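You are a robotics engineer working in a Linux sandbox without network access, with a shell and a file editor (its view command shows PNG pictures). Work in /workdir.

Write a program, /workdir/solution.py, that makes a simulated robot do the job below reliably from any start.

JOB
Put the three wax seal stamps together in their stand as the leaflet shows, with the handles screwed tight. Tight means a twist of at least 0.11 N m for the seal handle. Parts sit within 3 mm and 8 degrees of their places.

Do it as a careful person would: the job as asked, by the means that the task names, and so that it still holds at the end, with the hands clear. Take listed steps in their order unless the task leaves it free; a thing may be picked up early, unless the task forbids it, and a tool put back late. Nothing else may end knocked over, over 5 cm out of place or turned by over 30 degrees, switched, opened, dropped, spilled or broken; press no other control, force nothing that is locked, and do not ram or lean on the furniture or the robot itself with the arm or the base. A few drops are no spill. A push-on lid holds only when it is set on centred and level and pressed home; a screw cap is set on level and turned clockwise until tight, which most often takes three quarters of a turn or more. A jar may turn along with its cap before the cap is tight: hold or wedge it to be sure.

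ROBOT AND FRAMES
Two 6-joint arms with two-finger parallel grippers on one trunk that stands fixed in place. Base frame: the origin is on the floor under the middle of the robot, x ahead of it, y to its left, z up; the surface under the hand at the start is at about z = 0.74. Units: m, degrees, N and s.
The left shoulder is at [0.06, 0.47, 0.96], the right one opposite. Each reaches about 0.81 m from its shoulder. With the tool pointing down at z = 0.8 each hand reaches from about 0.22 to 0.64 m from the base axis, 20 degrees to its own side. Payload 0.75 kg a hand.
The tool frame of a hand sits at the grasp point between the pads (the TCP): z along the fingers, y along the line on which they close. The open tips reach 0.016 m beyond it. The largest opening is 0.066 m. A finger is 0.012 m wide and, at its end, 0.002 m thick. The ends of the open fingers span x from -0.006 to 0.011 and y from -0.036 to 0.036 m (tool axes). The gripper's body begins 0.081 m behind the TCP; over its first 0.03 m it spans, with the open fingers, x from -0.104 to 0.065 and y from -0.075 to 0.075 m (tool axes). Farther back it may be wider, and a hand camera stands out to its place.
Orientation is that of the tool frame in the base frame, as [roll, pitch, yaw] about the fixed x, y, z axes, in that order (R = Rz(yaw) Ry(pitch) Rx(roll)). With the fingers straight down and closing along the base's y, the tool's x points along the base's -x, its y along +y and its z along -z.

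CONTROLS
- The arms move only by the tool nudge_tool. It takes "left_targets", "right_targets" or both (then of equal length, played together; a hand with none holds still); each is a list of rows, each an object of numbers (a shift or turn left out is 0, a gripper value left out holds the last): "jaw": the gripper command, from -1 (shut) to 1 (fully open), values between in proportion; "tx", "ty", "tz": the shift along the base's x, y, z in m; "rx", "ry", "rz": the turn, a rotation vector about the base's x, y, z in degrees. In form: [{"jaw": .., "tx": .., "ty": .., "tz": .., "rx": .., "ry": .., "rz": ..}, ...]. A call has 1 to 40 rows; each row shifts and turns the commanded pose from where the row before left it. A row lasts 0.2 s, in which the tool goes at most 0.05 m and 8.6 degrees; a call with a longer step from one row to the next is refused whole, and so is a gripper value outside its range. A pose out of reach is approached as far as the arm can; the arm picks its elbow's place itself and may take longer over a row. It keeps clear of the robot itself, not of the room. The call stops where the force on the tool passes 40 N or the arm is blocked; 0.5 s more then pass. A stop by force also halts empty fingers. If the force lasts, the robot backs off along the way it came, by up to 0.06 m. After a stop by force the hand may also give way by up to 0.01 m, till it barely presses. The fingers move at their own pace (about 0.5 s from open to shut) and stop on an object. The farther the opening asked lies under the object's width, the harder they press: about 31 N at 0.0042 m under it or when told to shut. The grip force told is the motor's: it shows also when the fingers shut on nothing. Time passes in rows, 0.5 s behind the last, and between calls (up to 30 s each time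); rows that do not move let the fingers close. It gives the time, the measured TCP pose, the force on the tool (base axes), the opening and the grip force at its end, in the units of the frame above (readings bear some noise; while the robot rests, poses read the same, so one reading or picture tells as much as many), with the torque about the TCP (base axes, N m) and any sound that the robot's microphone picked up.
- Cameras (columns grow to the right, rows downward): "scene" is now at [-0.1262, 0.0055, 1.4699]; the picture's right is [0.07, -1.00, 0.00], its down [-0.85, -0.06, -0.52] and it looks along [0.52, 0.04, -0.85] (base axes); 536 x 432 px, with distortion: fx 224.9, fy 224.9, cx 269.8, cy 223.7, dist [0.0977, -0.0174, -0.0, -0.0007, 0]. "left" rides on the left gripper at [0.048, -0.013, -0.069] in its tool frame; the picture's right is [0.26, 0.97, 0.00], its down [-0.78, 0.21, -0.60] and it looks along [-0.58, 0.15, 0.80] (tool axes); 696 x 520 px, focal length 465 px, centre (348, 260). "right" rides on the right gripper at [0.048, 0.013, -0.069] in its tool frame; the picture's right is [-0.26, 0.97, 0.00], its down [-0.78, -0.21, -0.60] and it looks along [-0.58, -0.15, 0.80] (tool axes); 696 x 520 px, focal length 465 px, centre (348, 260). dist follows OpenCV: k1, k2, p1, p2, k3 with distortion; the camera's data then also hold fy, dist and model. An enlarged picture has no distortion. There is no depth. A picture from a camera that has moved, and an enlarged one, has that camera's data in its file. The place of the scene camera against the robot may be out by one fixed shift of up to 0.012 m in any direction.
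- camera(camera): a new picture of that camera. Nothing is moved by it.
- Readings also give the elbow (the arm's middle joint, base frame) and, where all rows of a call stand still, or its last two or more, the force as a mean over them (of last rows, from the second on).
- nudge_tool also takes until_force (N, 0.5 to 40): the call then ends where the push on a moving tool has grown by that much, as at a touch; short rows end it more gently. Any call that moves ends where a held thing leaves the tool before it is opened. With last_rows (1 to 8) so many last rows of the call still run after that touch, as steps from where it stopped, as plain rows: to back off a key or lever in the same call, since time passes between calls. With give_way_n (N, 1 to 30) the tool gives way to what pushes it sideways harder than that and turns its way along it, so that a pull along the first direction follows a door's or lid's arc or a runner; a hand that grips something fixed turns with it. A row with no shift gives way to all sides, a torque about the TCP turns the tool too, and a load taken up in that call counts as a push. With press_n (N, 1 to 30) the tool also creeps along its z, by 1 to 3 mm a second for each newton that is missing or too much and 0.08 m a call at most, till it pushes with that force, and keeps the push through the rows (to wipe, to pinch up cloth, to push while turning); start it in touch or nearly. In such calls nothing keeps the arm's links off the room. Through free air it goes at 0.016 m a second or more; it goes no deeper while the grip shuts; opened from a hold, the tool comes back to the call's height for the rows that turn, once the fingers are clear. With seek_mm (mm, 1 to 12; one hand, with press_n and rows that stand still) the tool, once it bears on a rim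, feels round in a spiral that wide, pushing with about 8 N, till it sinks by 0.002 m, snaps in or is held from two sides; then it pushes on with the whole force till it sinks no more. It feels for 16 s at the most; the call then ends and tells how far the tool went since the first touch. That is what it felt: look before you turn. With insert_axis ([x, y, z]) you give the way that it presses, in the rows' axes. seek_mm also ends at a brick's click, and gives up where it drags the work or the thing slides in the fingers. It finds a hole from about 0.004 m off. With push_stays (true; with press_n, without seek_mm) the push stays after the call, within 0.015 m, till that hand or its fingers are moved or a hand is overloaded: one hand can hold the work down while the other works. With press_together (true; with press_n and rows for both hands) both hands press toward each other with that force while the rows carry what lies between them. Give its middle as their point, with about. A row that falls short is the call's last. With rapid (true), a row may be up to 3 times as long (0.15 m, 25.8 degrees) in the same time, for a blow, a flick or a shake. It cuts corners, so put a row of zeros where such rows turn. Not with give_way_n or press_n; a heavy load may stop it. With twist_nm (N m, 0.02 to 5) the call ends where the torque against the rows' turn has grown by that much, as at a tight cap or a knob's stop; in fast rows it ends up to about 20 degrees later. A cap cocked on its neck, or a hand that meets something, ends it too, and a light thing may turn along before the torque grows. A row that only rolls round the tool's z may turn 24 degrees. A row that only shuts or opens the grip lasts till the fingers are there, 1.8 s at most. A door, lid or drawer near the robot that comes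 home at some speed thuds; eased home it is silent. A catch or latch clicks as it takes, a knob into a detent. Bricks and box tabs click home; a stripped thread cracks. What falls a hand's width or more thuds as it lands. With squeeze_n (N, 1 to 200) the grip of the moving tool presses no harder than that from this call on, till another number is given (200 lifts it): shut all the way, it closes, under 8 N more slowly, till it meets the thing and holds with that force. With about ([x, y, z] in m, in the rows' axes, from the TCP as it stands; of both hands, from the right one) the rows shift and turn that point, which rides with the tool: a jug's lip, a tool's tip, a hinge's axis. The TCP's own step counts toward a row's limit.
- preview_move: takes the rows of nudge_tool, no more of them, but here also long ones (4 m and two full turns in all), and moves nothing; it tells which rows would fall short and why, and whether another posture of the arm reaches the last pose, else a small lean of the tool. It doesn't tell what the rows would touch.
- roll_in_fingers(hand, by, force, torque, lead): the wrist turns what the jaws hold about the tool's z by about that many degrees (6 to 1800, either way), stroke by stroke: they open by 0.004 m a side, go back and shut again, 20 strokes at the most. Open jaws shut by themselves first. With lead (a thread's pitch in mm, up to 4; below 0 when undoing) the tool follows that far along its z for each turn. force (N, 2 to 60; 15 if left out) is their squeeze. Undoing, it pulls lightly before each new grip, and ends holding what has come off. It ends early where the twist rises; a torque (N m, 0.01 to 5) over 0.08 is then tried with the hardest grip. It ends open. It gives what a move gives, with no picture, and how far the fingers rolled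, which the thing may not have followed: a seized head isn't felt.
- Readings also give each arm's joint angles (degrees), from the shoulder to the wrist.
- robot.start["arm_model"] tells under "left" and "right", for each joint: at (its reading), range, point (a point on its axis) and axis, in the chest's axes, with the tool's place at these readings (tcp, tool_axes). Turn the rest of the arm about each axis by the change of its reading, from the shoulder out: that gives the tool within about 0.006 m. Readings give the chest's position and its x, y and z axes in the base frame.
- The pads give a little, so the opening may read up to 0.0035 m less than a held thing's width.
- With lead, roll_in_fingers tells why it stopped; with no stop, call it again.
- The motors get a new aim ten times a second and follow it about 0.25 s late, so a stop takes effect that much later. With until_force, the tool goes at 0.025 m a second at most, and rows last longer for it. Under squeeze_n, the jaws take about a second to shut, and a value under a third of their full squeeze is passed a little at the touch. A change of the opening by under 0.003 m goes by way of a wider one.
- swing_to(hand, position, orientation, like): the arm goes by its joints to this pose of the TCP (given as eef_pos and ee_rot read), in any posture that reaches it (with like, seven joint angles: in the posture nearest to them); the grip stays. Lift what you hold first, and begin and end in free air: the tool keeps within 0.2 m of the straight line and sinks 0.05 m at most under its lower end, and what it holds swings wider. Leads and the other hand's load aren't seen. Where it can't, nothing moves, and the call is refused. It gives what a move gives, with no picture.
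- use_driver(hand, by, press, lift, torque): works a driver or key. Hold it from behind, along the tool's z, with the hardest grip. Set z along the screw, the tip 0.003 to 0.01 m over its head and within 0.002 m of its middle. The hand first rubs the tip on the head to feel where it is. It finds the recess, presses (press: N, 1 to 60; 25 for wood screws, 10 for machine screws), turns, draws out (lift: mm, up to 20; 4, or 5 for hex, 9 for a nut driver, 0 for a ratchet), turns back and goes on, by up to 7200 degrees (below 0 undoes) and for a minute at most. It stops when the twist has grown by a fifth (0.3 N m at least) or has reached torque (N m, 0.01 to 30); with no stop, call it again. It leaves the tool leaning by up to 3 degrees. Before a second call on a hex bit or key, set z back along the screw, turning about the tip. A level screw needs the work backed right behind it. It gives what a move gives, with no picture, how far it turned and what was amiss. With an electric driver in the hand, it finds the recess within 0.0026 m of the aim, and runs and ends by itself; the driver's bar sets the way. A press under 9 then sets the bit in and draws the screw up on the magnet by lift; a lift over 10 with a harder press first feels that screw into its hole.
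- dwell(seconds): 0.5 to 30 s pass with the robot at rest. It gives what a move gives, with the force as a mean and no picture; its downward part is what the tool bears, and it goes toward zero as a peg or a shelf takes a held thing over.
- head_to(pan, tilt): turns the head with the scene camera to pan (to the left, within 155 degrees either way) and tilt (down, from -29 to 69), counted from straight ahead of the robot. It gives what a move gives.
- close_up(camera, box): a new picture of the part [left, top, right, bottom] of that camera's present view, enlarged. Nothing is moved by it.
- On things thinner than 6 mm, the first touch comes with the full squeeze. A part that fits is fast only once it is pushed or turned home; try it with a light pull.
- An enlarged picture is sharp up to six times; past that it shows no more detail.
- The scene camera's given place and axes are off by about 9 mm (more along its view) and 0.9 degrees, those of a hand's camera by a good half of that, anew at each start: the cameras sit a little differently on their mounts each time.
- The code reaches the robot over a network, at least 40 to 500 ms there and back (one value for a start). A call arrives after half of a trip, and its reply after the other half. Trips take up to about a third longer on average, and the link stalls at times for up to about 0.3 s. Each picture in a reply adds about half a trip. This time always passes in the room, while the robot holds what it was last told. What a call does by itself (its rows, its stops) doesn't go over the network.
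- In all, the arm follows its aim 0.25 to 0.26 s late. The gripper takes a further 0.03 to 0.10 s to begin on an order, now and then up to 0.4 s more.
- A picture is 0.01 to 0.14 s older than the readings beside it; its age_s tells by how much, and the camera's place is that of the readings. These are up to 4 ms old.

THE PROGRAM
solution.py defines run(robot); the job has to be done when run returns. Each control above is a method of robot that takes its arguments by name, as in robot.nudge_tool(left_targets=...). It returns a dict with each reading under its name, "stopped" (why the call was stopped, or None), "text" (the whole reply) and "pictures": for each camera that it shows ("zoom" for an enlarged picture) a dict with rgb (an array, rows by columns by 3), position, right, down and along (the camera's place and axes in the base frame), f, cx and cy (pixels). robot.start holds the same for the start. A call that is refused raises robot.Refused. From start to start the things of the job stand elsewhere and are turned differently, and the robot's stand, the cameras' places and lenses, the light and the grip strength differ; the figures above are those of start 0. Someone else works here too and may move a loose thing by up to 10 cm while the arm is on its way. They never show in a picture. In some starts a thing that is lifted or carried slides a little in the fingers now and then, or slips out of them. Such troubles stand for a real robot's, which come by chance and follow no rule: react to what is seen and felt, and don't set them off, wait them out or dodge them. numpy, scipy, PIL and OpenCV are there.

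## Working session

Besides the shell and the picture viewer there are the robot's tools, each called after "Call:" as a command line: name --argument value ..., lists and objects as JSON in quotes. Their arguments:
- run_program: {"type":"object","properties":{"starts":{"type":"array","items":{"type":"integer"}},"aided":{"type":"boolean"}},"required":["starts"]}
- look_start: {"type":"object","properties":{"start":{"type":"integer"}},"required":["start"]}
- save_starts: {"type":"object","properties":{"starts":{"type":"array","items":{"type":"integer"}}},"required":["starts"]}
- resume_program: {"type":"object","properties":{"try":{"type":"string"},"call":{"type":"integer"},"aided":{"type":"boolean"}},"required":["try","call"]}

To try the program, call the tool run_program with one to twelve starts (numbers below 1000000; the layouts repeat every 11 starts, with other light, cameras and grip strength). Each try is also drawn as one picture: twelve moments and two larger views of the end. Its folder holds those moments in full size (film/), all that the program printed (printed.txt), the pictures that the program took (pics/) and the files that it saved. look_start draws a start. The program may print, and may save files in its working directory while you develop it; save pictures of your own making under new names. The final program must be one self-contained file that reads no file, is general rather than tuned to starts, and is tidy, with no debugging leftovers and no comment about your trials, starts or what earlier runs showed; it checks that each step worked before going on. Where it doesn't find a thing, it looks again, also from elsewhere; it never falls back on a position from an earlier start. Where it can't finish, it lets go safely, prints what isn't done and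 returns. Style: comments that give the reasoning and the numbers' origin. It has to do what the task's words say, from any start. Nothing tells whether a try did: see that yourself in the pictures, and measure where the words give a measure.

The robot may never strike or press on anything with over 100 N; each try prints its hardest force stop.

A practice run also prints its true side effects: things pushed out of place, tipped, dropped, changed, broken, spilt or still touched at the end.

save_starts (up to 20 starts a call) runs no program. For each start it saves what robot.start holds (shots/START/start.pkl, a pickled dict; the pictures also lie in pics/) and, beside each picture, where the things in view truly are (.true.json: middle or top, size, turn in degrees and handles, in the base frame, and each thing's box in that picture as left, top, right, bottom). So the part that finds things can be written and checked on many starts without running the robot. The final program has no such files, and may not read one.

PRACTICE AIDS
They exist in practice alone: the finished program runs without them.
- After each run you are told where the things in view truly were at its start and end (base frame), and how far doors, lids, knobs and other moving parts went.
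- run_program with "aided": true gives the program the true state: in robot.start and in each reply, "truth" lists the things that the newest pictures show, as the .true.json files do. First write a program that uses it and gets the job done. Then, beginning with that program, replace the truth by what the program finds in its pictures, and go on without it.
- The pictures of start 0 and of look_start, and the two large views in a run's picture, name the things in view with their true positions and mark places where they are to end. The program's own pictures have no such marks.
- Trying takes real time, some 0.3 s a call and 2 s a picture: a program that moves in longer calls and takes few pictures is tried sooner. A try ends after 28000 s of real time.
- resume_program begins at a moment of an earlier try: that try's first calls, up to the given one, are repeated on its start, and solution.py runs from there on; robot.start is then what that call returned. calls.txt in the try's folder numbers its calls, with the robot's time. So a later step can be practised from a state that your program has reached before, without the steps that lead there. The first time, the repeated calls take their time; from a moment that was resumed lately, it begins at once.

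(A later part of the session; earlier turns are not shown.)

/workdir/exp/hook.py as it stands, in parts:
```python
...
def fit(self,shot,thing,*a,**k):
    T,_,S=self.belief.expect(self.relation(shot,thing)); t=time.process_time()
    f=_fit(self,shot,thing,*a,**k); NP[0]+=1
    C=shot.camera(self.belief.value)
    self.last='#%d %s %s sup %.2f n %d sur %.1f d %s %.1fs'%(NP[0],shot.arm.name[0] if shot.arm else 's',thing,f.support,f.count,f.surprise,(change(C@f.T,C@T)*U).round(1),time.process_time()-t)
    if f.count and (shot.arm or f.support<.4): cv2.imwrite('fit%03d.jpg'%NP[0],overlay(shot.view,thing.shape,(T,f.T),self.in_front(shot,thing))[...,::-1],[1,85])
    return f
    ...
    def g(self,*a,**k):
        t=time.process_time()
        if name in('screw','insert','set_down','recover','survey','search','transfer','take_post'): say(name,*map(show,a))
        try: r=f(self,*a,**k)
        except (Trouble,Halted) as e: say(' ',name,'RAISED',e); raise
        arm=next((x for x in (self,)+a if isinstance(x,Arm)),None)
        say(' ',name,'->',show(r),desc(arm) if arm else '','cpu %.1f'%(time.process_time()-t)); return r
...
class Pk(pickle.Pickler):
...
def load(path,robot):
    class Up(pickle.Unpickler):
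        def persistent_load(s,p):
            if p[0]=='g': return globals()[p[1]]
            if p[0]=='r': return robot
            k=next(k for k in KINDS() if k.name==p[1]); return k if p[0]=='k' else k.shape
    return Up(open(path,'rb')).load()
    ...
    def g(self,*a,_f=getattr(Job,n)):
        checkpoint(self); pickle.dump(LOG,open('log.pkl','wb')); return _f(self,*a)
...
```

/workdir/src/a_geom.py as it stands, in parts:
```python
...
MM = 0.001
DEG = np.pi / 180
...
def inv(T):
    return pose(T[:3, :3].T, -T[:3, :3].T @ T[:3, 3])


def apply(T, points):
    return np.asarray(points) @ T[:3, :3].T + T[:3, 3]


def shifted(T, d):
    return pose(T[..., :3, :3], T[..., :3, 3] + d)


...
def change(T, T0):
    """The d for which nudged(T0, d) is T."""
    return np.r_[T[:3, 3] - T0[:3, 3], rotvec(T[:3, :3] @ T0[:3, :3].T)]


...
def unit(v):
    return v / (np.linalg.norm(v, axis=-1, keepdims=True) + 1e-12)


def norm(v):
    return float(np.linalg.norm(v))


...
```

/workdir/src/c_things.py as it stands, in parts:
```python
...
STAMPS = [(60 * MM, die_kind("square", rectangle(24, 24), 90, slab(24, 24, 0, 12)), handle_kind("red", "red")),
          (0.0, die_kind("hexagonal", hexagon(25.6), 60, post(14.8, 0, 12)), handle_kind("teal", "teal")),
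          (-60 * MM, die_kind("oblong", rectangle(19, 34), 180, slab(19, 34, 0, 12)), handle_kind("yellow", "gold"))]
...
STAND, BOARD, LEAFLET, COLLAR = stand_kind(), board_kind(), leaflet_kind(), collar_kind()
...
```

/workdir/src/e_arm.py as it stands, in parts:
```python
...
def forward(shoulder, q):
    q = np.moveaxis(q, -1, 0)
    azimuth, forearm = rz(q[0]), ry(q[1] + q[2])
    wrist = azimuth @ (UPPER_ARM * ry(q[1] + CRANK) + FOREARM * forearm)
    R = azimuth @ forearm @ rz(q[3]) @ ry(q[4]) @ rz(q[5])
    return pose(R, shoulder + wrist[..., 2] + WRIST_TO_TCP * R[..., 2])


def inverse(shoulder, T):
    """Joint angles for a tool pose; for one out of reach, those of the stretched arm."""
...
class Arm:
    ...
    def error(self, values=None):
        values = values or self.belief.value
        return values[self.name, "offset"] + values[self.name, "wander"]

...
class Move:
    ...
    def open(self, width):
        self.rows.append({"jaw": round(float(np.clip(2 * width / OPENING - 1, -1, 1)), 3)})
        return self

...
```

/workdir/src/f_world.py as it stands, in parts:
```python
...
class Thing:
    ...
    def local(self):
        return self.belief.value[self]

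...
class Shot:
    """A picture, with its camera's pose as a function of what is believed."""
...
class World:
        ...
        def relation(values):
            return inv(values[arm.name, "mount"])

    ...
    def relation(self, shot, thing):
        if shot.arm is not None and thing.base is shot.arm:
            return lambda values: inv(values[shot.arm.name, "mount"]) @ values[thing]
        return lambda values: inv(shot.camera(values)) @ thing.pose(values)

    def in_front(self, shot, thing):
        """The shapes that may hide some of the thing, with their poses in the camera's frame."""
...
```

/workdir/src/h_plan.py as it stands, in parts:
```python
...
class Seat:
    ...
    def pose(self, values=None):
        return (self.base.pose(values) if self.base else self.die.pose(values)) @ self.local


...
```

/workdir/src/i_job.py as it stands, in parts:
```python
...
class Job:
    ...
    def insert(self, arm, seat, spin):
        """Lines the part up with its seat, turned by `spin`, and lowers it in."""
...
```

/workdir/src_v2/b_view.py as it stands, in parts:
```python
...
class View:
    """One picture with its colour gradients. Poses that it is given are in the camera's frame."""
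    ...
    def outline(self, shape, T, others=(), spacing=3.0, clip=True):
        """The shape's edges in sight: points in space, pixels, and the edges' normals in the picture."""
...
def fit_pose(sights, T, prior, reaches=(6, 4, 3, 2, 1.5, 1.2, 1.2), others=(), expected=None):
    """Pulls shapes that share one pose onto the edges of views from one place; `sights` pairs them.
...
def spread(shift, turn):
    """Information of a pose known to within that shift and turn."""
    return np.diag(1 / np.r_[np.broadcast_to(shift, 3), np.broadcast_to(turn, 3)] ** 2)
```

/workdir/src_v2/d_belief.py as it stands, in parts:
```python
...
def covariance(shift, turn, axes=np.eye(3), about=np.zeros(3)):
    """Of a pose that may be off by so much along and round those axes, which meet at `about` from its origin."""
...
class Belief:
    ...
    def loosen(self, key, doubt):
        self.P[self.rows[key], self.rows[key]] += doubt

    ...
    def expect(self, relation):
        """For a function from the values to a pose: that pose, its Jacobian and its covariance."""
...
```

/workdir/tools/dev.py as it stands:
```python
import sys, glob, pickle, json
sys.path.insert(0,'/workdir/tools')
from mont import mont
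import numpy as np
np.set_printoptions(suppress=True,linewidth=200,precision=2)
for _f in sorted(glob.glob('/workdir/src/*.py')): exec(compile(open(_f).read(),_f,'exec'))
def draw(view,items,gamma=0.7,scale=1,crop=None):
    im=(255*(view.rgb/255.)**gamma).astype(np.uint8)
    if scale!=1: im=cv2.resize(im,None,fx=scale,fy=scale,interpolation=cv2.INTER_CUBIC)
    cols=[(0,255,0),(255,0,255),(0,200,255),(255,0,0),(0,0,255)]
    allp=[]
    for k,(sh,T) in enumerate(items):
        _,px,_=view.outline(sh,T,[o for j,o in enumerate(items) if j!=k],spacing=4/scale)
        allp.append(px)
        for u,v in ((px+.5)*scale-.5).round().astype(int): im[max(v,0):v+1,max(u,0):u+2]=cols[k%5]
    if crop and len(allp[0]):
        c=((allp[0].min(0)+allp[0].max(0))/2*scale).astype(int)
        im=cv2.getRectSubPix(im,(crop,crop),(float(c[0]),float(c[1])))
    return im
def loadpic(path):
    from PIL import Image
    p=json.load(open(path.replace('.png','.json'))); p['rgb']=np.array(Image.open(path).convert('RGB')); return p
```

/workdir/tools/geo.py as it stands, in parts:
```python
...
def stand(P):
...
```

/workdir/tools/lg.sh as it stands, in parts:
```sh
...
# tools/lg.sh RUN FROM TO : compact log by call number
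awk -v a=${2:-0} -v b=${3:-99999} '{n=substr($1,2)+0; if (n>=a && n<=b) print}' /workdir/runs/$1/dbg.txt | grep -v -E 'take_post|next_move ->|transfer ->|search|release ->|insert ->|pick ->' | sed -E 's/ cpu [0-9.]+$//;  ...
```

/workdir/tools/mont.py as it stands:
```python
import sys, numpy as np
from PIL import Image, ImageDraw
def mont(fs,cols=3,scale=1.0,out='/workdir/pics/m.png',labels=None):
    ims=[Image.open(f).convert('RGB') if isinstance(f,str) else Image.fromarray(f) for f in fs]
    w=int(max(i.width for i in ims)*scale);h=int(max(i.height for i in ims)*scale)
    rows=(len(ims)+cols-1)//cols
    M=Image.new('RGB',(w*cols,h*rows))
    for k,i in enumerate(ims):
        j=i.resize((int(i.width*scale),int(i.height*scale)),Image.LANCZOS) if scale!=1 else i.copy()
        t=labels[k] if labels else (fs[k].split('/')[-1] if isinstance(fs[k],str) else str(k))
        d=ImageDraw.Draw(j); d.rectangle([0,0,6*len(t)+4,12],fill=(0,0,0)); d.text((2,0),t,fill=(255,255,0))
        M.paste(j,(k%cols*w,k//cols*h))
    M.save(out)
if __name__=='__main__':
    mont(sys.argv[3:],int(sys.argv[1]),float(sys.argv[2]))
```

```bash
cd /workdir && cat > tools/case.py <<'EOF'
import sys,time,os; sys.path.insert(0,'/workdir/tools')
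import dev
from dev import *
U=np.r_[[1e3]*3,[1/DEG]*3]
KINDS=[STAND,BOARD,LEAFLET,COLLAR]+[k for s in STAMPS for k in s[1:]]
_starts={}
def unpickle(path,run):
    if run not in _starts: _starts[run]=type('R',(),{'start':pickle.load(open(f'/workdir/runs/{run}/start.pkl','rb'))})()
    class Up(pickle.Unpickler):
        def persistent_load(s,p):
            if p[0]=='g': return getattr(dev,p[1])
            if p[0]=='r': return _starts[run]
            k=next(k for k in KINDS if k.name==p[1]); return k if p[0]=='k' else k.shape
    return Up(open(path,'rb')).load()
_view={}
def case(run,n):
    c=unpickle(f'/workdir/cases/{run}/{n:04d}.pkl',run)
    if c['file'] not in _view: _view.clear(); _view[c['file']]=View(loadpic(c['file']))
    view,arm=_view[c['file']],c['arm']; q=inverse(arm.shoulder,view.told@inv(arm.told_mount))
    shot=Shot(view,lambda v:forward(arm.shoulder,q+arm.error(v))@v[arm.name,'mount'],arm)
    return c['job'],c['job'].world,shot,c['thing'],c
def numbers(run): return sorted(int(f[:4]) for f in os.listdir(f'/workdir/cases/{run}') if f[:4].isdigit())
def over(w,shot,thing,Ts,crop=None):
    view=shot.view; im=(255*(view.rgb/255.)**.7).astype(np.uint8)
    for T,col in zip(Ts,((0,255,0),(255,0,255),(0,200,255))):
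        for u,v in view.outline(thing.shape,T,w.in_front(shot,thing),spacing=4)[1].round().astype(int): im[v:v+1,u:u+2]=col
    return im
EOF
cat > tools/c1.py <<'EOF'
from case import *
for run in sys.argv[1:]:
  for n in numbers(run):
    job,w,shot,th,c=case(run,n)
    if th is w.board: continue
    f=w.fit(shot,th)
    if f.count<20: continue
    T0,_,S0=w.belief.expect(w.relation(shot,th))
    w.belief.loosen(th,covariance(2*MM,2*DEG,about=th.local[:3,:3]@th.kind.middle))
    t=time.time(); g=w.fit(shot,th,24); t=time.time()-t
    d=change(g.T,T0); sur=d@np.linalg.inv(S0+np.linalg.inv(g.information+spread(.01,.2)))@d
    m0,m1=apply(f.T,th.kind.middle),apply(g.T,th.kind.middle); along=(m1-m0)@unit(m0); side=norm(np.cross(m1-m0,unit(m0)))
    if g.support-f.support>.03 or sur>12: print(run[4:],n,shot.arm.name[0],th,'tight %.2f n%d free %.2f sur %.0f along %.1f side %.1f dist %.0f'%(f.support,f.count,g.support,sur,along*1e3,side*1e3,norm(m0)*1e3))
EOF
cd tools; (python3 c1.py 020_start6 020_start1 > /tmp/a.txt &  python3 c1.py 020_start2 020_start9 > /tmp/b.txt; wait); cat /tmp/a.txt /tmp/b.txt | sed 's/start//;s/hexagonal/hex/'
```

```text
6 13 l stand tight 0.24 n617 free 0.39 sur 16 along -9.4 side 47.8 dist 268
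6 14 l stand tight 0.26 n684 free 0.62 sur 17 along -7.3 side 3.4 dist 255
6 15 r stand tight 0.75 n620 free 0.75 sur 13 along -0.0 side 0.0 dist 261
6 21 l yellow handle tight 0.58 n64 free 0.62 sur 13 along -0.0 side 0.6 dist 195
6 24 l stand tight 0.60 n560 free 0.61 sur 21 along 0.1 side 0.0 dist 166
6 25 l stand tight 0.58 n568 free 0.59 sur 16 along -0.0 side 0.0 dist 160
6 28 r square die tight 0.55 n285 free 0.66 sur 23 along 2.2 side 0.0 dist 245
6 29 l stand tight 0.59 n547 free 0.60 sur 22 along -0.1 side 0.0 dist 190
6 30 l square die tight 0.63 n194 free 0.66 sur 16 along -1.5 side 0.1 dist 147
6 39 l oblong die tight 0.14 n337 free 0.65 sur 93 along 1.2 side 1.4 dist 253
6 41 r oblong die tight 0.63 n201 free 0.67 sur 9 along -1.8 side 0.2 dist 145
6 42 l hex die tight 0.59 n231 free 0.65 sur 8 along 2.1 side 0.2 dist 153
6 44 l hex die tight 0.64 n314 free 0.69 sur 7 along 1.0 side 0.1 dist 108
6 46 l stand tight 0.53 n382 free 0.57 sur 18 along 0.1 side 0.2 dist 140
6 50 r hex die tight 0.43 n296 free 0.59 sur 26 along -0.1 side 0.3 dist 243
6 51 l stand tight 0.55 n365 free 0.58 sur 34 along 1.0 side 1.5 dist 168
6 57 l stand tight 0.61 n379 free 0.62 sur 38 along -1.1 side 0.5 dist 189
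6 58 l square die tight 0.16 n191 free 0.69 sur 84 along 2.2 side 2.8 dist 138
6 59 l stand tight 0.65 n415 free 0.67 sur 318 along 0.0 side 1.9 dist 181
6 60 l square die tight 0.13 n183 free 0.68 sur 62 along 1.9 side 2.9 dist 128
6 71 l square die tight 0.40 n240 free 0.61 sur 19 along 5.2 side 0.7 dist 153
6 74 l square die tight 0.35 n259 free 0.65 sur 65 along 6.1 side 1.1 dist 110
6 75 l square die tight 0.48 n264 free 0.64 sur 18 along 4.2 side 0.6 dist 110
6 76 l stand tight 0.58 n374 free 0.60 sur 14 along -0.1 side 0.1 dist 165
6 77 l stand tight 0.55 n384 free 0.59 sur 18 along 0.2 side 0.1 dist 163
6 78 l square die tight 0.58 n262 free 0.67 sur 10 along 2.6 side 0.3 dist 112
6 79 r stand tight 0.68 n804 free 0.71 sur 17 along -0.9 side 0.5 dist 210
6 80 r square die tight 0.49 n318 free 0.58 sur 15 along 2.1 side 0.4 dist 247
6 81 l stand tight 0.59 n468 free 0.55 sur 12 along 0.1 side 0.2 dist 200
6 86 l stand tight 0.62 n379 free 0.62 sur 40 along -1.2 side 0.5 dist 186
6 88 l stand tight 0.62 n404 free 0.66 sur 244 along 3.2 side 1.6 dist 181
6 92 r square die tight 0.52 n277 free 0.62 sur 16 along 0.9 side 0.5 dist 259
6 98 r stand tight 0.56 n100 free 0.61 sur 3 along -0.2 side 0.4 dist 217
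6 103 r oblong die tight 0.43 n218 free 0.64 sur 31 along 0.1 side 0.7 dist 120
6 104 r stand tight 0.71 n290 free 0.75 sur 9 along -0.2 side 0.3 dist 157
6 105 r oblong die tight 0.56 n234 free 0.65 sur 8 along 0.1 side 0.6 dist 114
6 108 l oblong die tight 0.49 n283 free 0.61 sur 25 along 0.7 side 0.5 dist 265
6 109 l collar tight 0.30 n65 free 0.74 sur 13 along -0.2 side 0.8 dist 254
6 111 r oblong die tight 0.53 n156 free 0.67 sur 12 along 0.7 side 0.4 dist 140
6 117 r hex die tight 0.56 n163 free 0.65 sur 9 along 0.5 side 0.4 dist 118
6 119 r hex die tight 0.61 n199 free 0.66 sur 5 along 1.0 side 0.2 dist 112
6 121 l stand tight 0.62 n453 free 0.66 sur 5 along -0.5 side 0.1 dist 278
6 122 l hex die tight 0.48 n267 free 0.56 sur 20 along 0.1 side 0.5 dist 266
6 125 r hex die tight 0.55 n135 free 0.62 sur 7 along 0.2 side 0.3 dist 139
6 128 l yellow handle tight 0.60 n36 free 0.68 sur 4 along 0.1 side 0.3 dist 223
6 143 r hex die tight 0.25 n149 free 0.56 sur 30 along 0.8 side 0.9 dist 257
6 144 r collar tight 0.26 n126 free 0.72 sur 35 along -0.6 side 0.8 dist 254
6 145 r teal handle tight 0.32 n240 free 0.70 sur 64 along -1.3 side 0.4 dist 241
6 149 l teal handle tight 0.57 n137 free 0.61 sur 4 along -0.5 side 0.4 dist 153
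6 182 r red handle tight 0.72 n190 free 0.73 sur 15 along 0.1 side 0.0 dist 104
6 192 l collar tight 0.64 n30 free 0.71 sur 1 along -0.2 side 0.3 dist 153
6 195 r square die tight 0.45 n189 free 0.56 sur 12 along 1.2 side 0.4 dist 257
6 196 r collar tight 0.61 n128 free 0.65 sur 6 along -0.7 side 0.1 dist 255
6 197 r red handle tight 0.62 n230 free 0.68 sur 14 along -2.0 side 0.1 dist 240
6 199 r square die tight 0.55 n157 free 0.61 sur 6 along 1.0 side 0.2 dist 257
6 201 r red handle tight 0.60 n222 free 0.67 sur 6 along -1.7 side 0.5 dist 242
6 205 l red handle tight 0.61 n141 free 0.65 sur 6 along -3.6 side 0.5 dist 154
6 218 l collar tight 0.50 n20 free 0.58 sur 19 along 0.2 side 1.7 dist 145
6 243 r stand tight 0.57 n184 free 0.63 sur 5 along 1.6 side 0.3 dist 193
6 250 l yellow handle tight 0.59 n226 free 0.64 sur 24 along -1.4 side 0.1 dist 249
6 252 l oblong die tight 0.68 n180 free 0.75 sur 11 along 0.4 side 0.3 dist 267
6 253 l collar tight 0.58 n111 free 0.62 sur 3 along -0.5 side 0.1 dist 265
6 254 l yellow handle tight 0.38 n227 free 0.65 sur 37 along -1.8 side 0.7 dist 251
6 263 r stand tight 0.54 n110 free 0.58 sur 2 along 0.9 side 0.0 dist 238
6 284 r stand tight 0.55 n110 free 0.58 sur 2 along 0.5 side 0.1 dist 239
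6 287 r yellow handle tight 0.53 n150 free 0.57 sur 5 along -0.5 side 0.2 dist 144
1 21 l square die tight 0.51 n236 free 0.56 sur 7 along 1.0 side 0.1 dist 133
1 22 l square die tight 0.47 n362 free 0.56 sur 12 along -0.1 side 0.3 dist 88
1 31 l oblong die tight 0.53 n236 free 0.60 sur 10 along 1.2 side 0.0 dist 135
1 34 l oblong die tight 0.51 n381 free 0.58 sur 13 along 0.1 side 0.3 dist 88
1 36 l stand tight 0.54 n150 free 0.63 sur 9 along -1.1 side 1.1 dist 111
1 40 r oblong die tight 0.52 n289 free 0.63 sur 25 along 1.0 side 0.1 dist 257
1 41 l stand tight 0.69 n185 free 0.74 sur 10 along -0.7 side 1.0 dist 132
1 43 l hex die tight 0.50 n201 free 0.57 sur 8 along 2.8 side 0.5 dist 135
1 46 l hex die tight 0.47 n297 free 0.56 sur 10 along 0.4 side 0.2 dist 89
1 51 r stand tight 0.70 n917 free 0.71 sur 19 along -0.6 side 0.1 dist 269
1 52 r hex die tight 0.41 n287 free 0.62 sur 25 along -0.8 side 0.7 dist 258
1 53 l stand tight 0.47 n301 free 0.51 sur 8 along -0.1 side 0.1 dist 150
1 58 l stand tight 0.55 n337 free 0.63 sur 171 along -0.2 side 1.1 dist 165
1 60 l stand tight 0.53 n333 free 0.65 sur 282 along -0.1 side 1.3 dist 159
1 64 r square die tight 0.52 n262 free 0.64 sur 15 along 1.3 side 0.5 dist 275
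1 65 r collar tight 0.64 n49 free 0.67 sur 3 along -0.3 side 0.1 dist 262
1 66 l stand tight 0.52 n358 free 0.63 sur 316 along -0.8 side 1.4 dist 159
1 69 l collar tight 0.09 n163 free 0.16 sur 16 along 1.5 side 18.6 dist 85
1 75 l collar tight 0.06 n33 free 0.14 sur 3 along 0.4 side 3.8 dist 146
1 123 l collar tight 0.68 n168 free 0.72 sur 0 along 0.1 side 0.0 dist 101
2 35 r square die tight 0.53 n227 free 0.57 sur 5 along 1.4 side 0.2 dist 138
2 38 r square die tight 0.49 n366 free 0.54 sur 12 along -0.6 side 0.4 dist 93
2 40 r stand tight 0.71 n129 free 0.75 sur 5 along -0.5 side 0.4 dist 107
2 41 r stand tight 0.68 n197 free 0.72 sur 4 along -0.0 side 0.3 dist 101
2 43 l stand tight 0.44 n732 free 0.46 sur 12 along -0.2 side 0.0 dist 318
2 45 r stand tight 0.72 n271 free 0.81 sur 11 along -0.9 side 0.6 dist 128
2 52 r stand tight 0.51 n389 free 0.56 sur 45 along 1.9 side 0.1 dist 164
2 56 l oblong die tight 0.37 n315 free 0.64 sur 41 along 2.9 side 0.8 dist 256
2 59 l hex die tight 0.53 n195 free 0.58 sur 10 along 2.4 side 0.5 dist 152
2 60 l hex die tight 0.53 n269 free 0.63 sur 18 along 0.0 side 0.4 dist 108
2 62 l stand tight 0.44 n362 free 0.50 sur 8 along -1.2 side 0.4 dist 143
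2 64 l hex die tight 0.58 n241 free 0.62 sur 3 along -0.5 side 0.1 dist 109
2 65 r stand tight 0.72 n806 free 0.75 sur 11 along -0.9 side 0.1 dist 249
2 67 l stand tight 0.53 n411 free 0.57 sur 6 along 0.4 side 0.2 dist 165
2 70 l teal handle tight 0.74 n32 free 0.77 sur 1 along -0.0 side 0.0 dist 101
2 74 l stand tight 0.50 n457 free 0.55 sur 31 along 0.1 side 0.1 dist 184
2 75 l square die tight 0.53 n207 free 0.57 sur 8 along 1.2 side 0.2 dist 139
2 76 l stand tight 0.54 n410 free 0.64 sur 20 along 0.1 side 0.2 dist 179
2 80 r square die tight 0.29 n295 free 0.56 sur 51 along -0.0 side 0.9 dist 253
2 82 l stand tight 0.49 n431 free 0.61 sur 43 along -0.4 side 0.2 dist 175
2 83 l square die tight 0.47 n196 free 0.61 sur 17 along 0.5 side 0.8 dist 129
2 84 l collar tight 0.08 n118 free 0.13 sur 2 along 0.6 side 0.9 dist 107
2 85 l collar tight 0.44 n110 free 0.20 sur 28 along 6.4 side 19.2 dist 101
2 87 r square die tight 0.29 n294 free 0.56 sur 80 along -0.4 side 1.0 dist 252
2 88 r collar tight 0.48 n21 free 0.52 sur 0 along 0.1 side 0.2 dist 239
2 90 l square die tight 0.35 n148 free 0.55 sur 39 along 0.5 side 0.9 dist 144
2 104 r stand tight 0.67 n281 free 0.73 sur 17 along -1.2 side 0.3 dist 165
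2 105 r oblong die tight 0.57 n190 free 0.62 sur 7 along 1.0 side 0.1 dist 119
2 106 r stand tight 0.66 n335 free 0.70 sur 9 along -0.8 side 0.1 dist 159
2 107 r oblong die tight 0.60 n219 free 0.64 sur 3 along 0.9 side 0.1 dist 112
2 110 l oblong die tight 0.27 n281 free 0.49 sur 55 along 0.1 side 1.0 dist 269
2 111 l collar tight 0.30 n60 free 0.38 sur 4 along -0.4 side 0.3 dist 259
2 113 r oblong die tight 0.60 n145 free 0.64 sur 4 along 0.9 side 0.1 dist 135
2 118 r stand tight 0.75 n222 free 0.79 sur 6 along -0.8 side 0.3 dist 137
2 119 r hex die tight 0.13 n127 free 0.58 sur 28 along 0.6 side 1.5 dist 117
2 128 l hex die tight 0.33 n233 free 0.54 sur 22 along 5.6 side 0.9 dist 153
2 131 l hex die tight 0.24 n286 free 0.55 sur 68 along 7.2 side 1.2 dist 111
9 21 l square die tight 0.55 n233 free 0.60 sur 5 along 0.4 side 0.3 dist 145
9 25 l square die tight 0.51 n315 free 0.62 sur 19 along 0.2 side 0.4 dist 101
9 31 r square die tight 0.45 n299 free 0.58 sur 37 along 2.1 side 0.9 dist 242
9 32 l stand tight 0.63 n329 free 0.67 sur 7 along -0.2 side 0.1 dist 179
9 43 r stand tight 0.69 n891 free 0.69 sur 15 along -0.2 side 0.0 dist 274
9 44 r oblong die tight 0.29 n331 free 0.64 sur 52 along 1.9 side 1.1 dist 243
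9 49 r hex die tight 0.55 n318 free 0.61 sur 8 along 0.5 side 0.1 dist 99
9 55 l hex die tight 0.54 n303 free 0.57 sur 8 along 0.1 side 0.3 dist 245
9 62 l stand tight 0.59 n535 free 0.59 sur 32 along 0.2 side 0.3 dist 176
9 63 l square die tight 0.59 n215 free 0.63 sur 9 along 1.1 side 0.2 dist 124
9 64 l stand tight 0.58 n535 free 0.57 sur 17 along -0.3 side 0.1 dist 172
9 65 l square die tight 0.60 n196 free 0.64 sur 4 along 1.3 side 0.2 dist 119
9 68 r square die tight 0.41 n275 free 0.61 sur 30 along 1.3 side 0.8 dist 261
9 69 r collar tight 0.37 n46 free 0.65 sur 5 along -0.1 side 0.4 dist 248
9 70 l stand tight 0.57 n510 free 0.59 sur 25 along 0.1 side 0.1 dist 192
9 76 r stand tight 0.72 n245 free 0.79 sur 14 along -1.4 side 0.3 dist 167
9 77 r oblong die tight 0.57 n168 free 0.62 sur 16 along 0.4 side 0.2 dist 119
9 78 r stand tight 0.74 n306 free 0.79 sur 12 along -0.8 side 0.1 dist 161
9 79 r oblong die tight 0.62 n209 free 0.67 sur 3 along 0.8 side 0.1 dist 113
9 82 l oblong die tight 0.44 n269 free 0.58 sur 29 along 1.5 side 0.6 dist 260
9 83 l collar tight 0.38 n67 free 0.48 sur 4 along -0.3 side 0.2 dist 248
9 87 l collar tight 0.62 n112 free 0.65 sur 2 along -1.3 side 0.1 dist 139
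9 98 l red handle tight 0.66 n153 free 0.73 sur 6 along -0.9 side 0.2 dist 142
9 99 l red handle tight 0.65 n225 free 0.70 sur 4 along -0.6 side 0.2 dist 103
9 102 l square die tight 0.42 n30 free 0.49 sur 1 along 0.0 side 0.2 dist 155
9 109 r square die tight 0.45 n192 free 0.54 sur 27 along -0.0 side 0.7 dist 257
9 110 r collar tight 0.55 n133 free 0.69 sur 11 along -0.7 side 0.3 dist 254
9 111 r red handle tight 0.67 n228 free 0.75 sur 19 along -1.3 side 0.1 dist 240
9 113 r square die tight 0.19 n156 free 0.57 sur 71 along 0.3 side 1.2 dist 257
9 114 r collar tight 0.14 n128 free 0.66 sur 47 along -0.7 side 1.1 dist 254
9 115 l red handle tight 0.31 n225 free 0.52 sur 23 along -1.4 side 0.5 dist 100
9 117 l red handle tight 0.21 n259 free 0.66 sur 60 along -1.7 side 0.7 dist 97
9 119 l red handle tight 0.21 n267 free 0.64 sur 107 along -3.6 side 0.5 dist 97
9 121 l red handle tight 0.08 n184 free 0.15 sur 58 along 4.9 side 10.3 dist 137
9 152 r yellow handle tight 0.58 n139 free 0.67 sur 9 along -1.3 side 0.3 dist 144
9 165 l oblong die tight 0.57 n218 free 0.61 sur 7 along 0.5 side 0.1 dist 260
9 169 l oblong die tight 0.30 n169 free 0.64 sur 49 along 0.7 side 0.9 dist 259
9 170 l collar tight 0.17 n129 free 0.61 sur 40 along 0.1 side 1.1 dist 257
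9 171 l yellow handle tight 0.26 n217 free 0.63 sur 110 along -0.7 side 0.7 dist 245
9 172 r stand tight 0.56 n105 free 0.59 sur 3 along -0.3 side 0.2 dist 197
9 177 l oblong die tight 0.29 n170 free 0.64 sur 44 along -0.1 side 1.0 dist 259
9 178 l collar tight 0.20 n128 free 0.61 sur 42 along -0.3 side 1.1 dist 257
9 181 l oblong die tight 0.59 n167 free 0.64 sur 5 along 1.4 side 0.1 dist 259
9 183 l yellow handle tight 0.40 n213 free 0.60 sur 32 along -0.3 side 0.8 dist 245
9 193 r stand tight 0.63 n99 free 0.67 sur 3 along 1.0 side 0.2 dist 196
9 197 r stand tight 0.55 n110 free 0.63 sur 4 along 1.0 side 0.2 dist 195
9 201 r stand tight 0.53 n101 free 0.62 sur 4 along 0.9 side 0.2 dist 195
9 205 r stand tight 0.56 n106 free 0.64 sur 3 along 1.0 side 0.2 dist 196
9 209 r stand tight 0.56 n94 free 0.61 sur 4 along 0.7 side 0.2 dist 195
```

```bash
cd /workdir/tools && cat > c2.py <<'EOF'
from case import *
ims=[];lab=[]
for a in sys.argv[1:]:
    s,n=a.split(':'); job,w,shot,th,c=case('020_start'+s,int(n))
    f=w.fit(shot,th); w.belief.loosen(th,covariance(2*MM,2*DEG,about=th.local[:3,:3]@th.kind.middle)); g=w.fit(shot,th,24)
    im=over(w,shot,th,(g.T,f.T)); ims.append(cv2.resize(im[:260],None,fx=1.4,fy=1.4,interpolation=cv2.INTER_CUBIC)); lab.append(a+' green free %.2f, magenta tight %.2f'%(g.support,f.support))
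mont(ims,2,1,labels=lab)
EOF
python3 c2.py 1:60 6:59 6:29 6:51 2:82 9:62
```

```text
(no output)
```

View /workdir/pics/m.png

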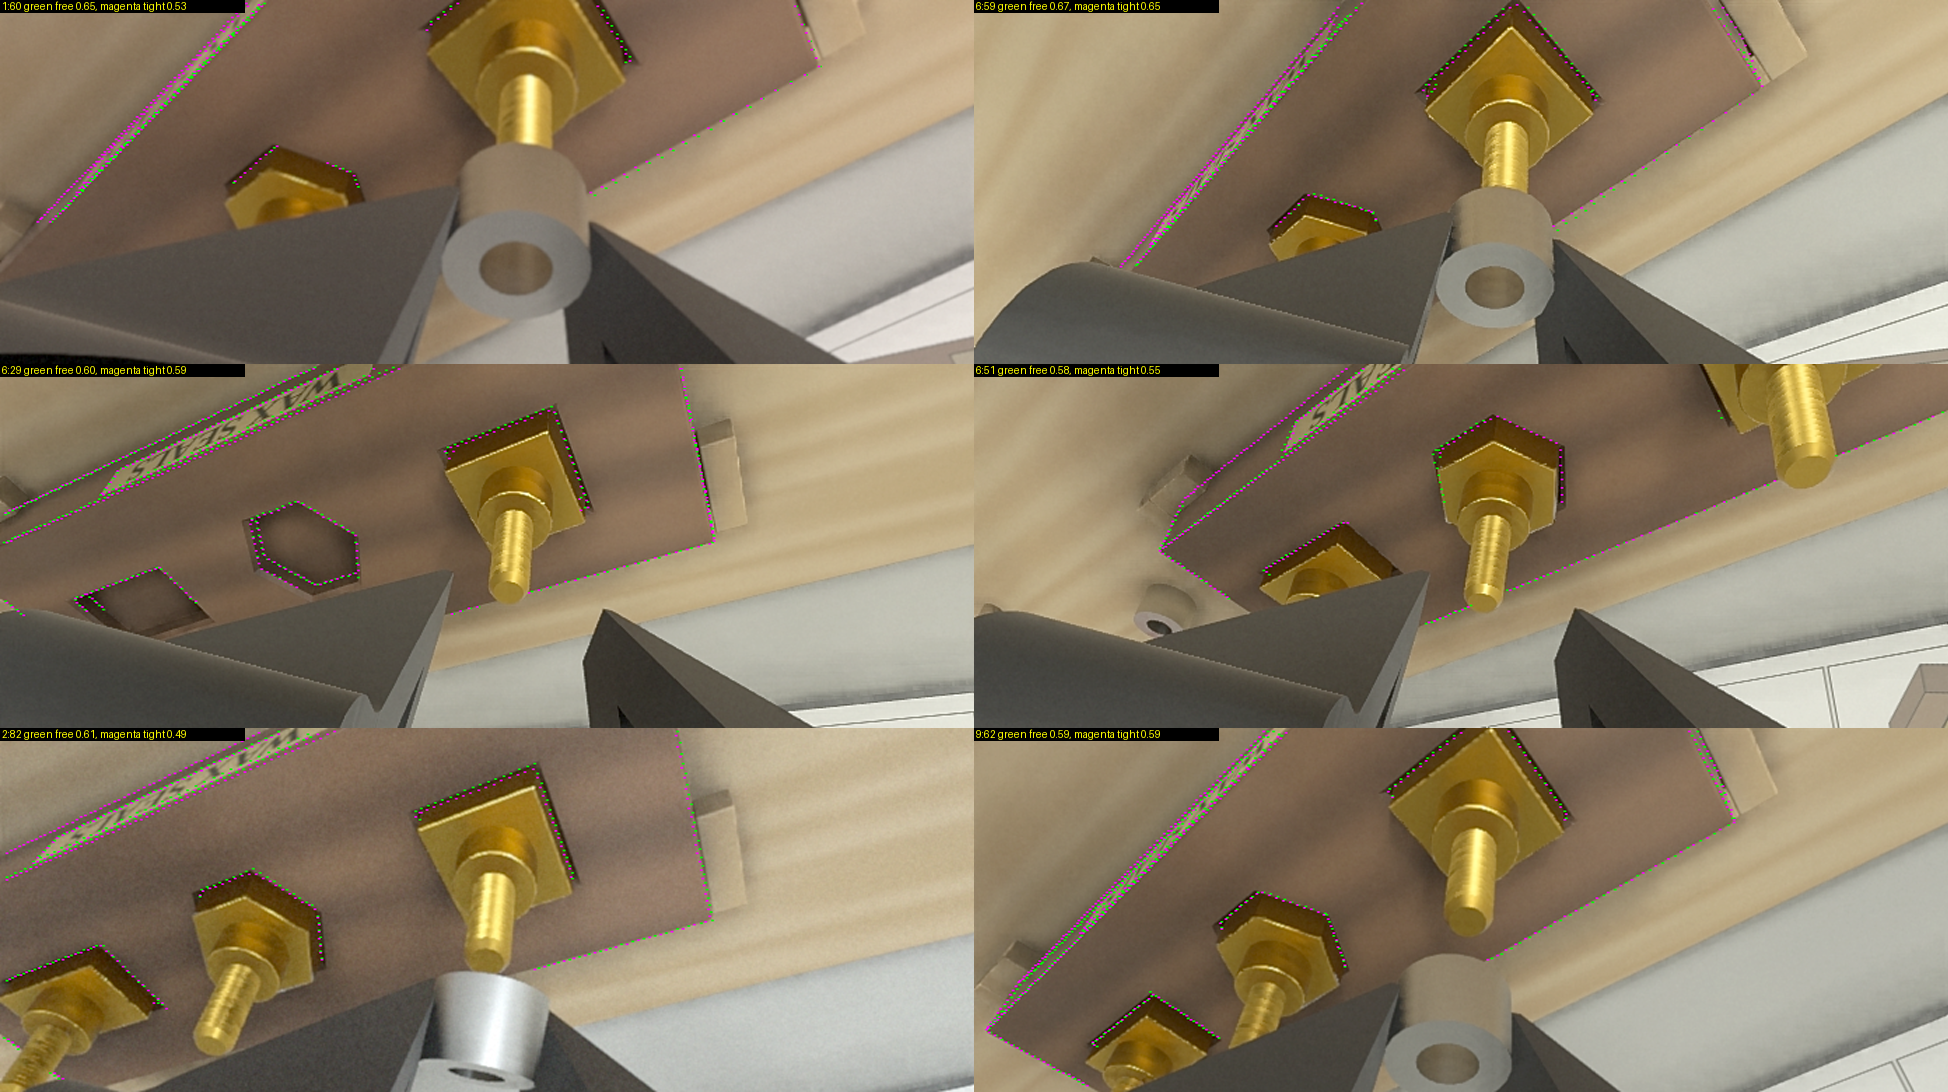

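```bash
cd /workdir/tools && cat > c3.py <<'EOF'
from case import *
job,w,shot,th,c=case('020_start6',30)
C=shot.camera(w.belief.value)
print('stand',w.stand.pose()[:3,3]*1e3,'table',w.table,'die expected',th.pose()[:3,3]*1e3,'arm err',shot.arm.error()/DEG)
w.belief.loosen(th,covariance(3*MM,2*DEG)); g=w.fit(shot,th,24); print('die free',(C@g.T)[:3,3]*1e3,g.support,np.sqrt(np.diag(np.linalg.inv(g.information+spread(.1,1))))*U)
Ts=w.relation(shot,w.stand)(w.belief.value); d=(g.T-w.relation(shot,th)(w.belief.value))[:3,3]
f2=fit_pose([(shot.view,STAND.shape)],shifted(Ts,d),spread(1*MM,1*DEG),others=w.in_front(shot,w.stand))
print(f2.support,change(C@f2.T,C@Ts)*U)
ims=[over(w,shot,w.stand,(Ts,)),over(w,shot,w.stand,(shifted(Ts,d),)),over(w,shot,th,(g.T,w.relation(shot,th)(w.belief.value)))]
mont([cv2.resize(i[:220,:560],None,fx=1.7,fy=1.7,interpolation=cv2.INTER_CUBIC) for i in ims],2,1)
for n in (19,22,23,24,25,26,27,28,29,30,35,38,46,51):
    job,w,shot,th,c=case('020_start6',n); print(n,th,'stand',w.stand.pose()[:3,3]*1e3,'L',w.arms[0].error()/DEG, 'mount',change(w.belief.value['left','mount'],w.arms[0].told_mount)*U)
EOF
python3 c3.py
```

```text
stand [536.21  25.59 748.71] table 0.7394504763702153 die expected [537.91  83.59 767.35] arm err [ 0.56 -0.04  0.4   0.21  2.11  7.22]
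die free [535.99  85.58 763.92] 0.6644503537770712 [0.16 0.35 0.76 0.69 0.69 0.46]
0.24221080689106653 [-2.71  0.97 -2.27  0.73 -0.57  0.28]
19 square die stand [537.95  24.38 750.16] L [0. 0. 0. 0. 0. 0.] mount [-0.17 -4.7  -8.64  0.06  0.3   0.54]
22 square die stand [538.71  23.88 750.45] L [ 0.12 -0.54  0.62  1.6   1.47  4.99] mount [-0.15 -4.59 -8.68  0.12  0.3   0.58]
23 square die stand [538.79  23.44 750.95] L [ 0.5  -0.42  0.46  0.5   1.36  6.53] mount [-0.15 -4.57 -8.68  0.13  0.3   0.59]
24 stand stand [538.79  23.43 750.95] L [ 0.5  -0.43  0.46  0.51  1.36  6.53] mount [-0.15 -4.57 -8.66  0.13  0.29  0.59]
25 stand stand [537.05  25.4  748.4 ] L [ 0.62 -0.04  0.45  0.15  1.83  7.34] mount [-0.19 -4.63 -8.67  0.1   0.32  0.57]
26 square die stand [536.77  25.87 748.3 ] L [ 0.61 -0.06  0.51  0.12  1.88  7.26] mount [-0.19 -4.64 -8.68  0.09  0.33  0.56]
27 stand stand [536.77  25.87 748.3 ] L [ 0.61 -0.06  0.51  0.12  1.88  7.26] mount [-0.19 -4.64 -8.68  0.09  0.33  0.56]
28 square die stand [536.43  25.28 748.74] L [ 0.54 -0.05  0.4   0.15  2.    7.23] mount [-0.2  -4.64 -8.68  0.09  0.33  0.56]
29 stand stand [536.23  25.61 748.87] L [ 0.56 -0.11  0.36  0.2   2.14  7.12] mount [-0.21 -4.65 -8.67  0.09  0.33  0.56]
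30 square die stand [536.21  25.59 748.71] L [ 0.56 -0.04  0.4   0.21  2.11  7.22] mount [-0.21 -4.65 -8.66  0.09  0.33  0.56]
35 stand stand [535.53  25.04 748.43] L [ 0.5  -0.    0.37  0.17  2.15  7.24] mount [-0.21 -4.65 -8.66  0.08  0.34  0.56]
38 stand stand [533.87  23.13 749.34] L [ 0.31 -0.11  0.26  0.13  2.23  7.18] mount [-0.22 -4.65 -8.67  0.08  0.34  0.56]
46 stand stand [533.11  23.41 750.11] L [ 0.3  -0.32  0.45  0.08  2.27  7.1 ] mount [-0.22 -4.68 -8.63  0.07  0.33  0.55]
51 stand stand [533.09  23.48 750.13] L [ 0.27 -0.27  0.42  0.14  2.46  6.92] mount [-0.2  -4.57 -8.66  0.13  0.33  0.58]
```

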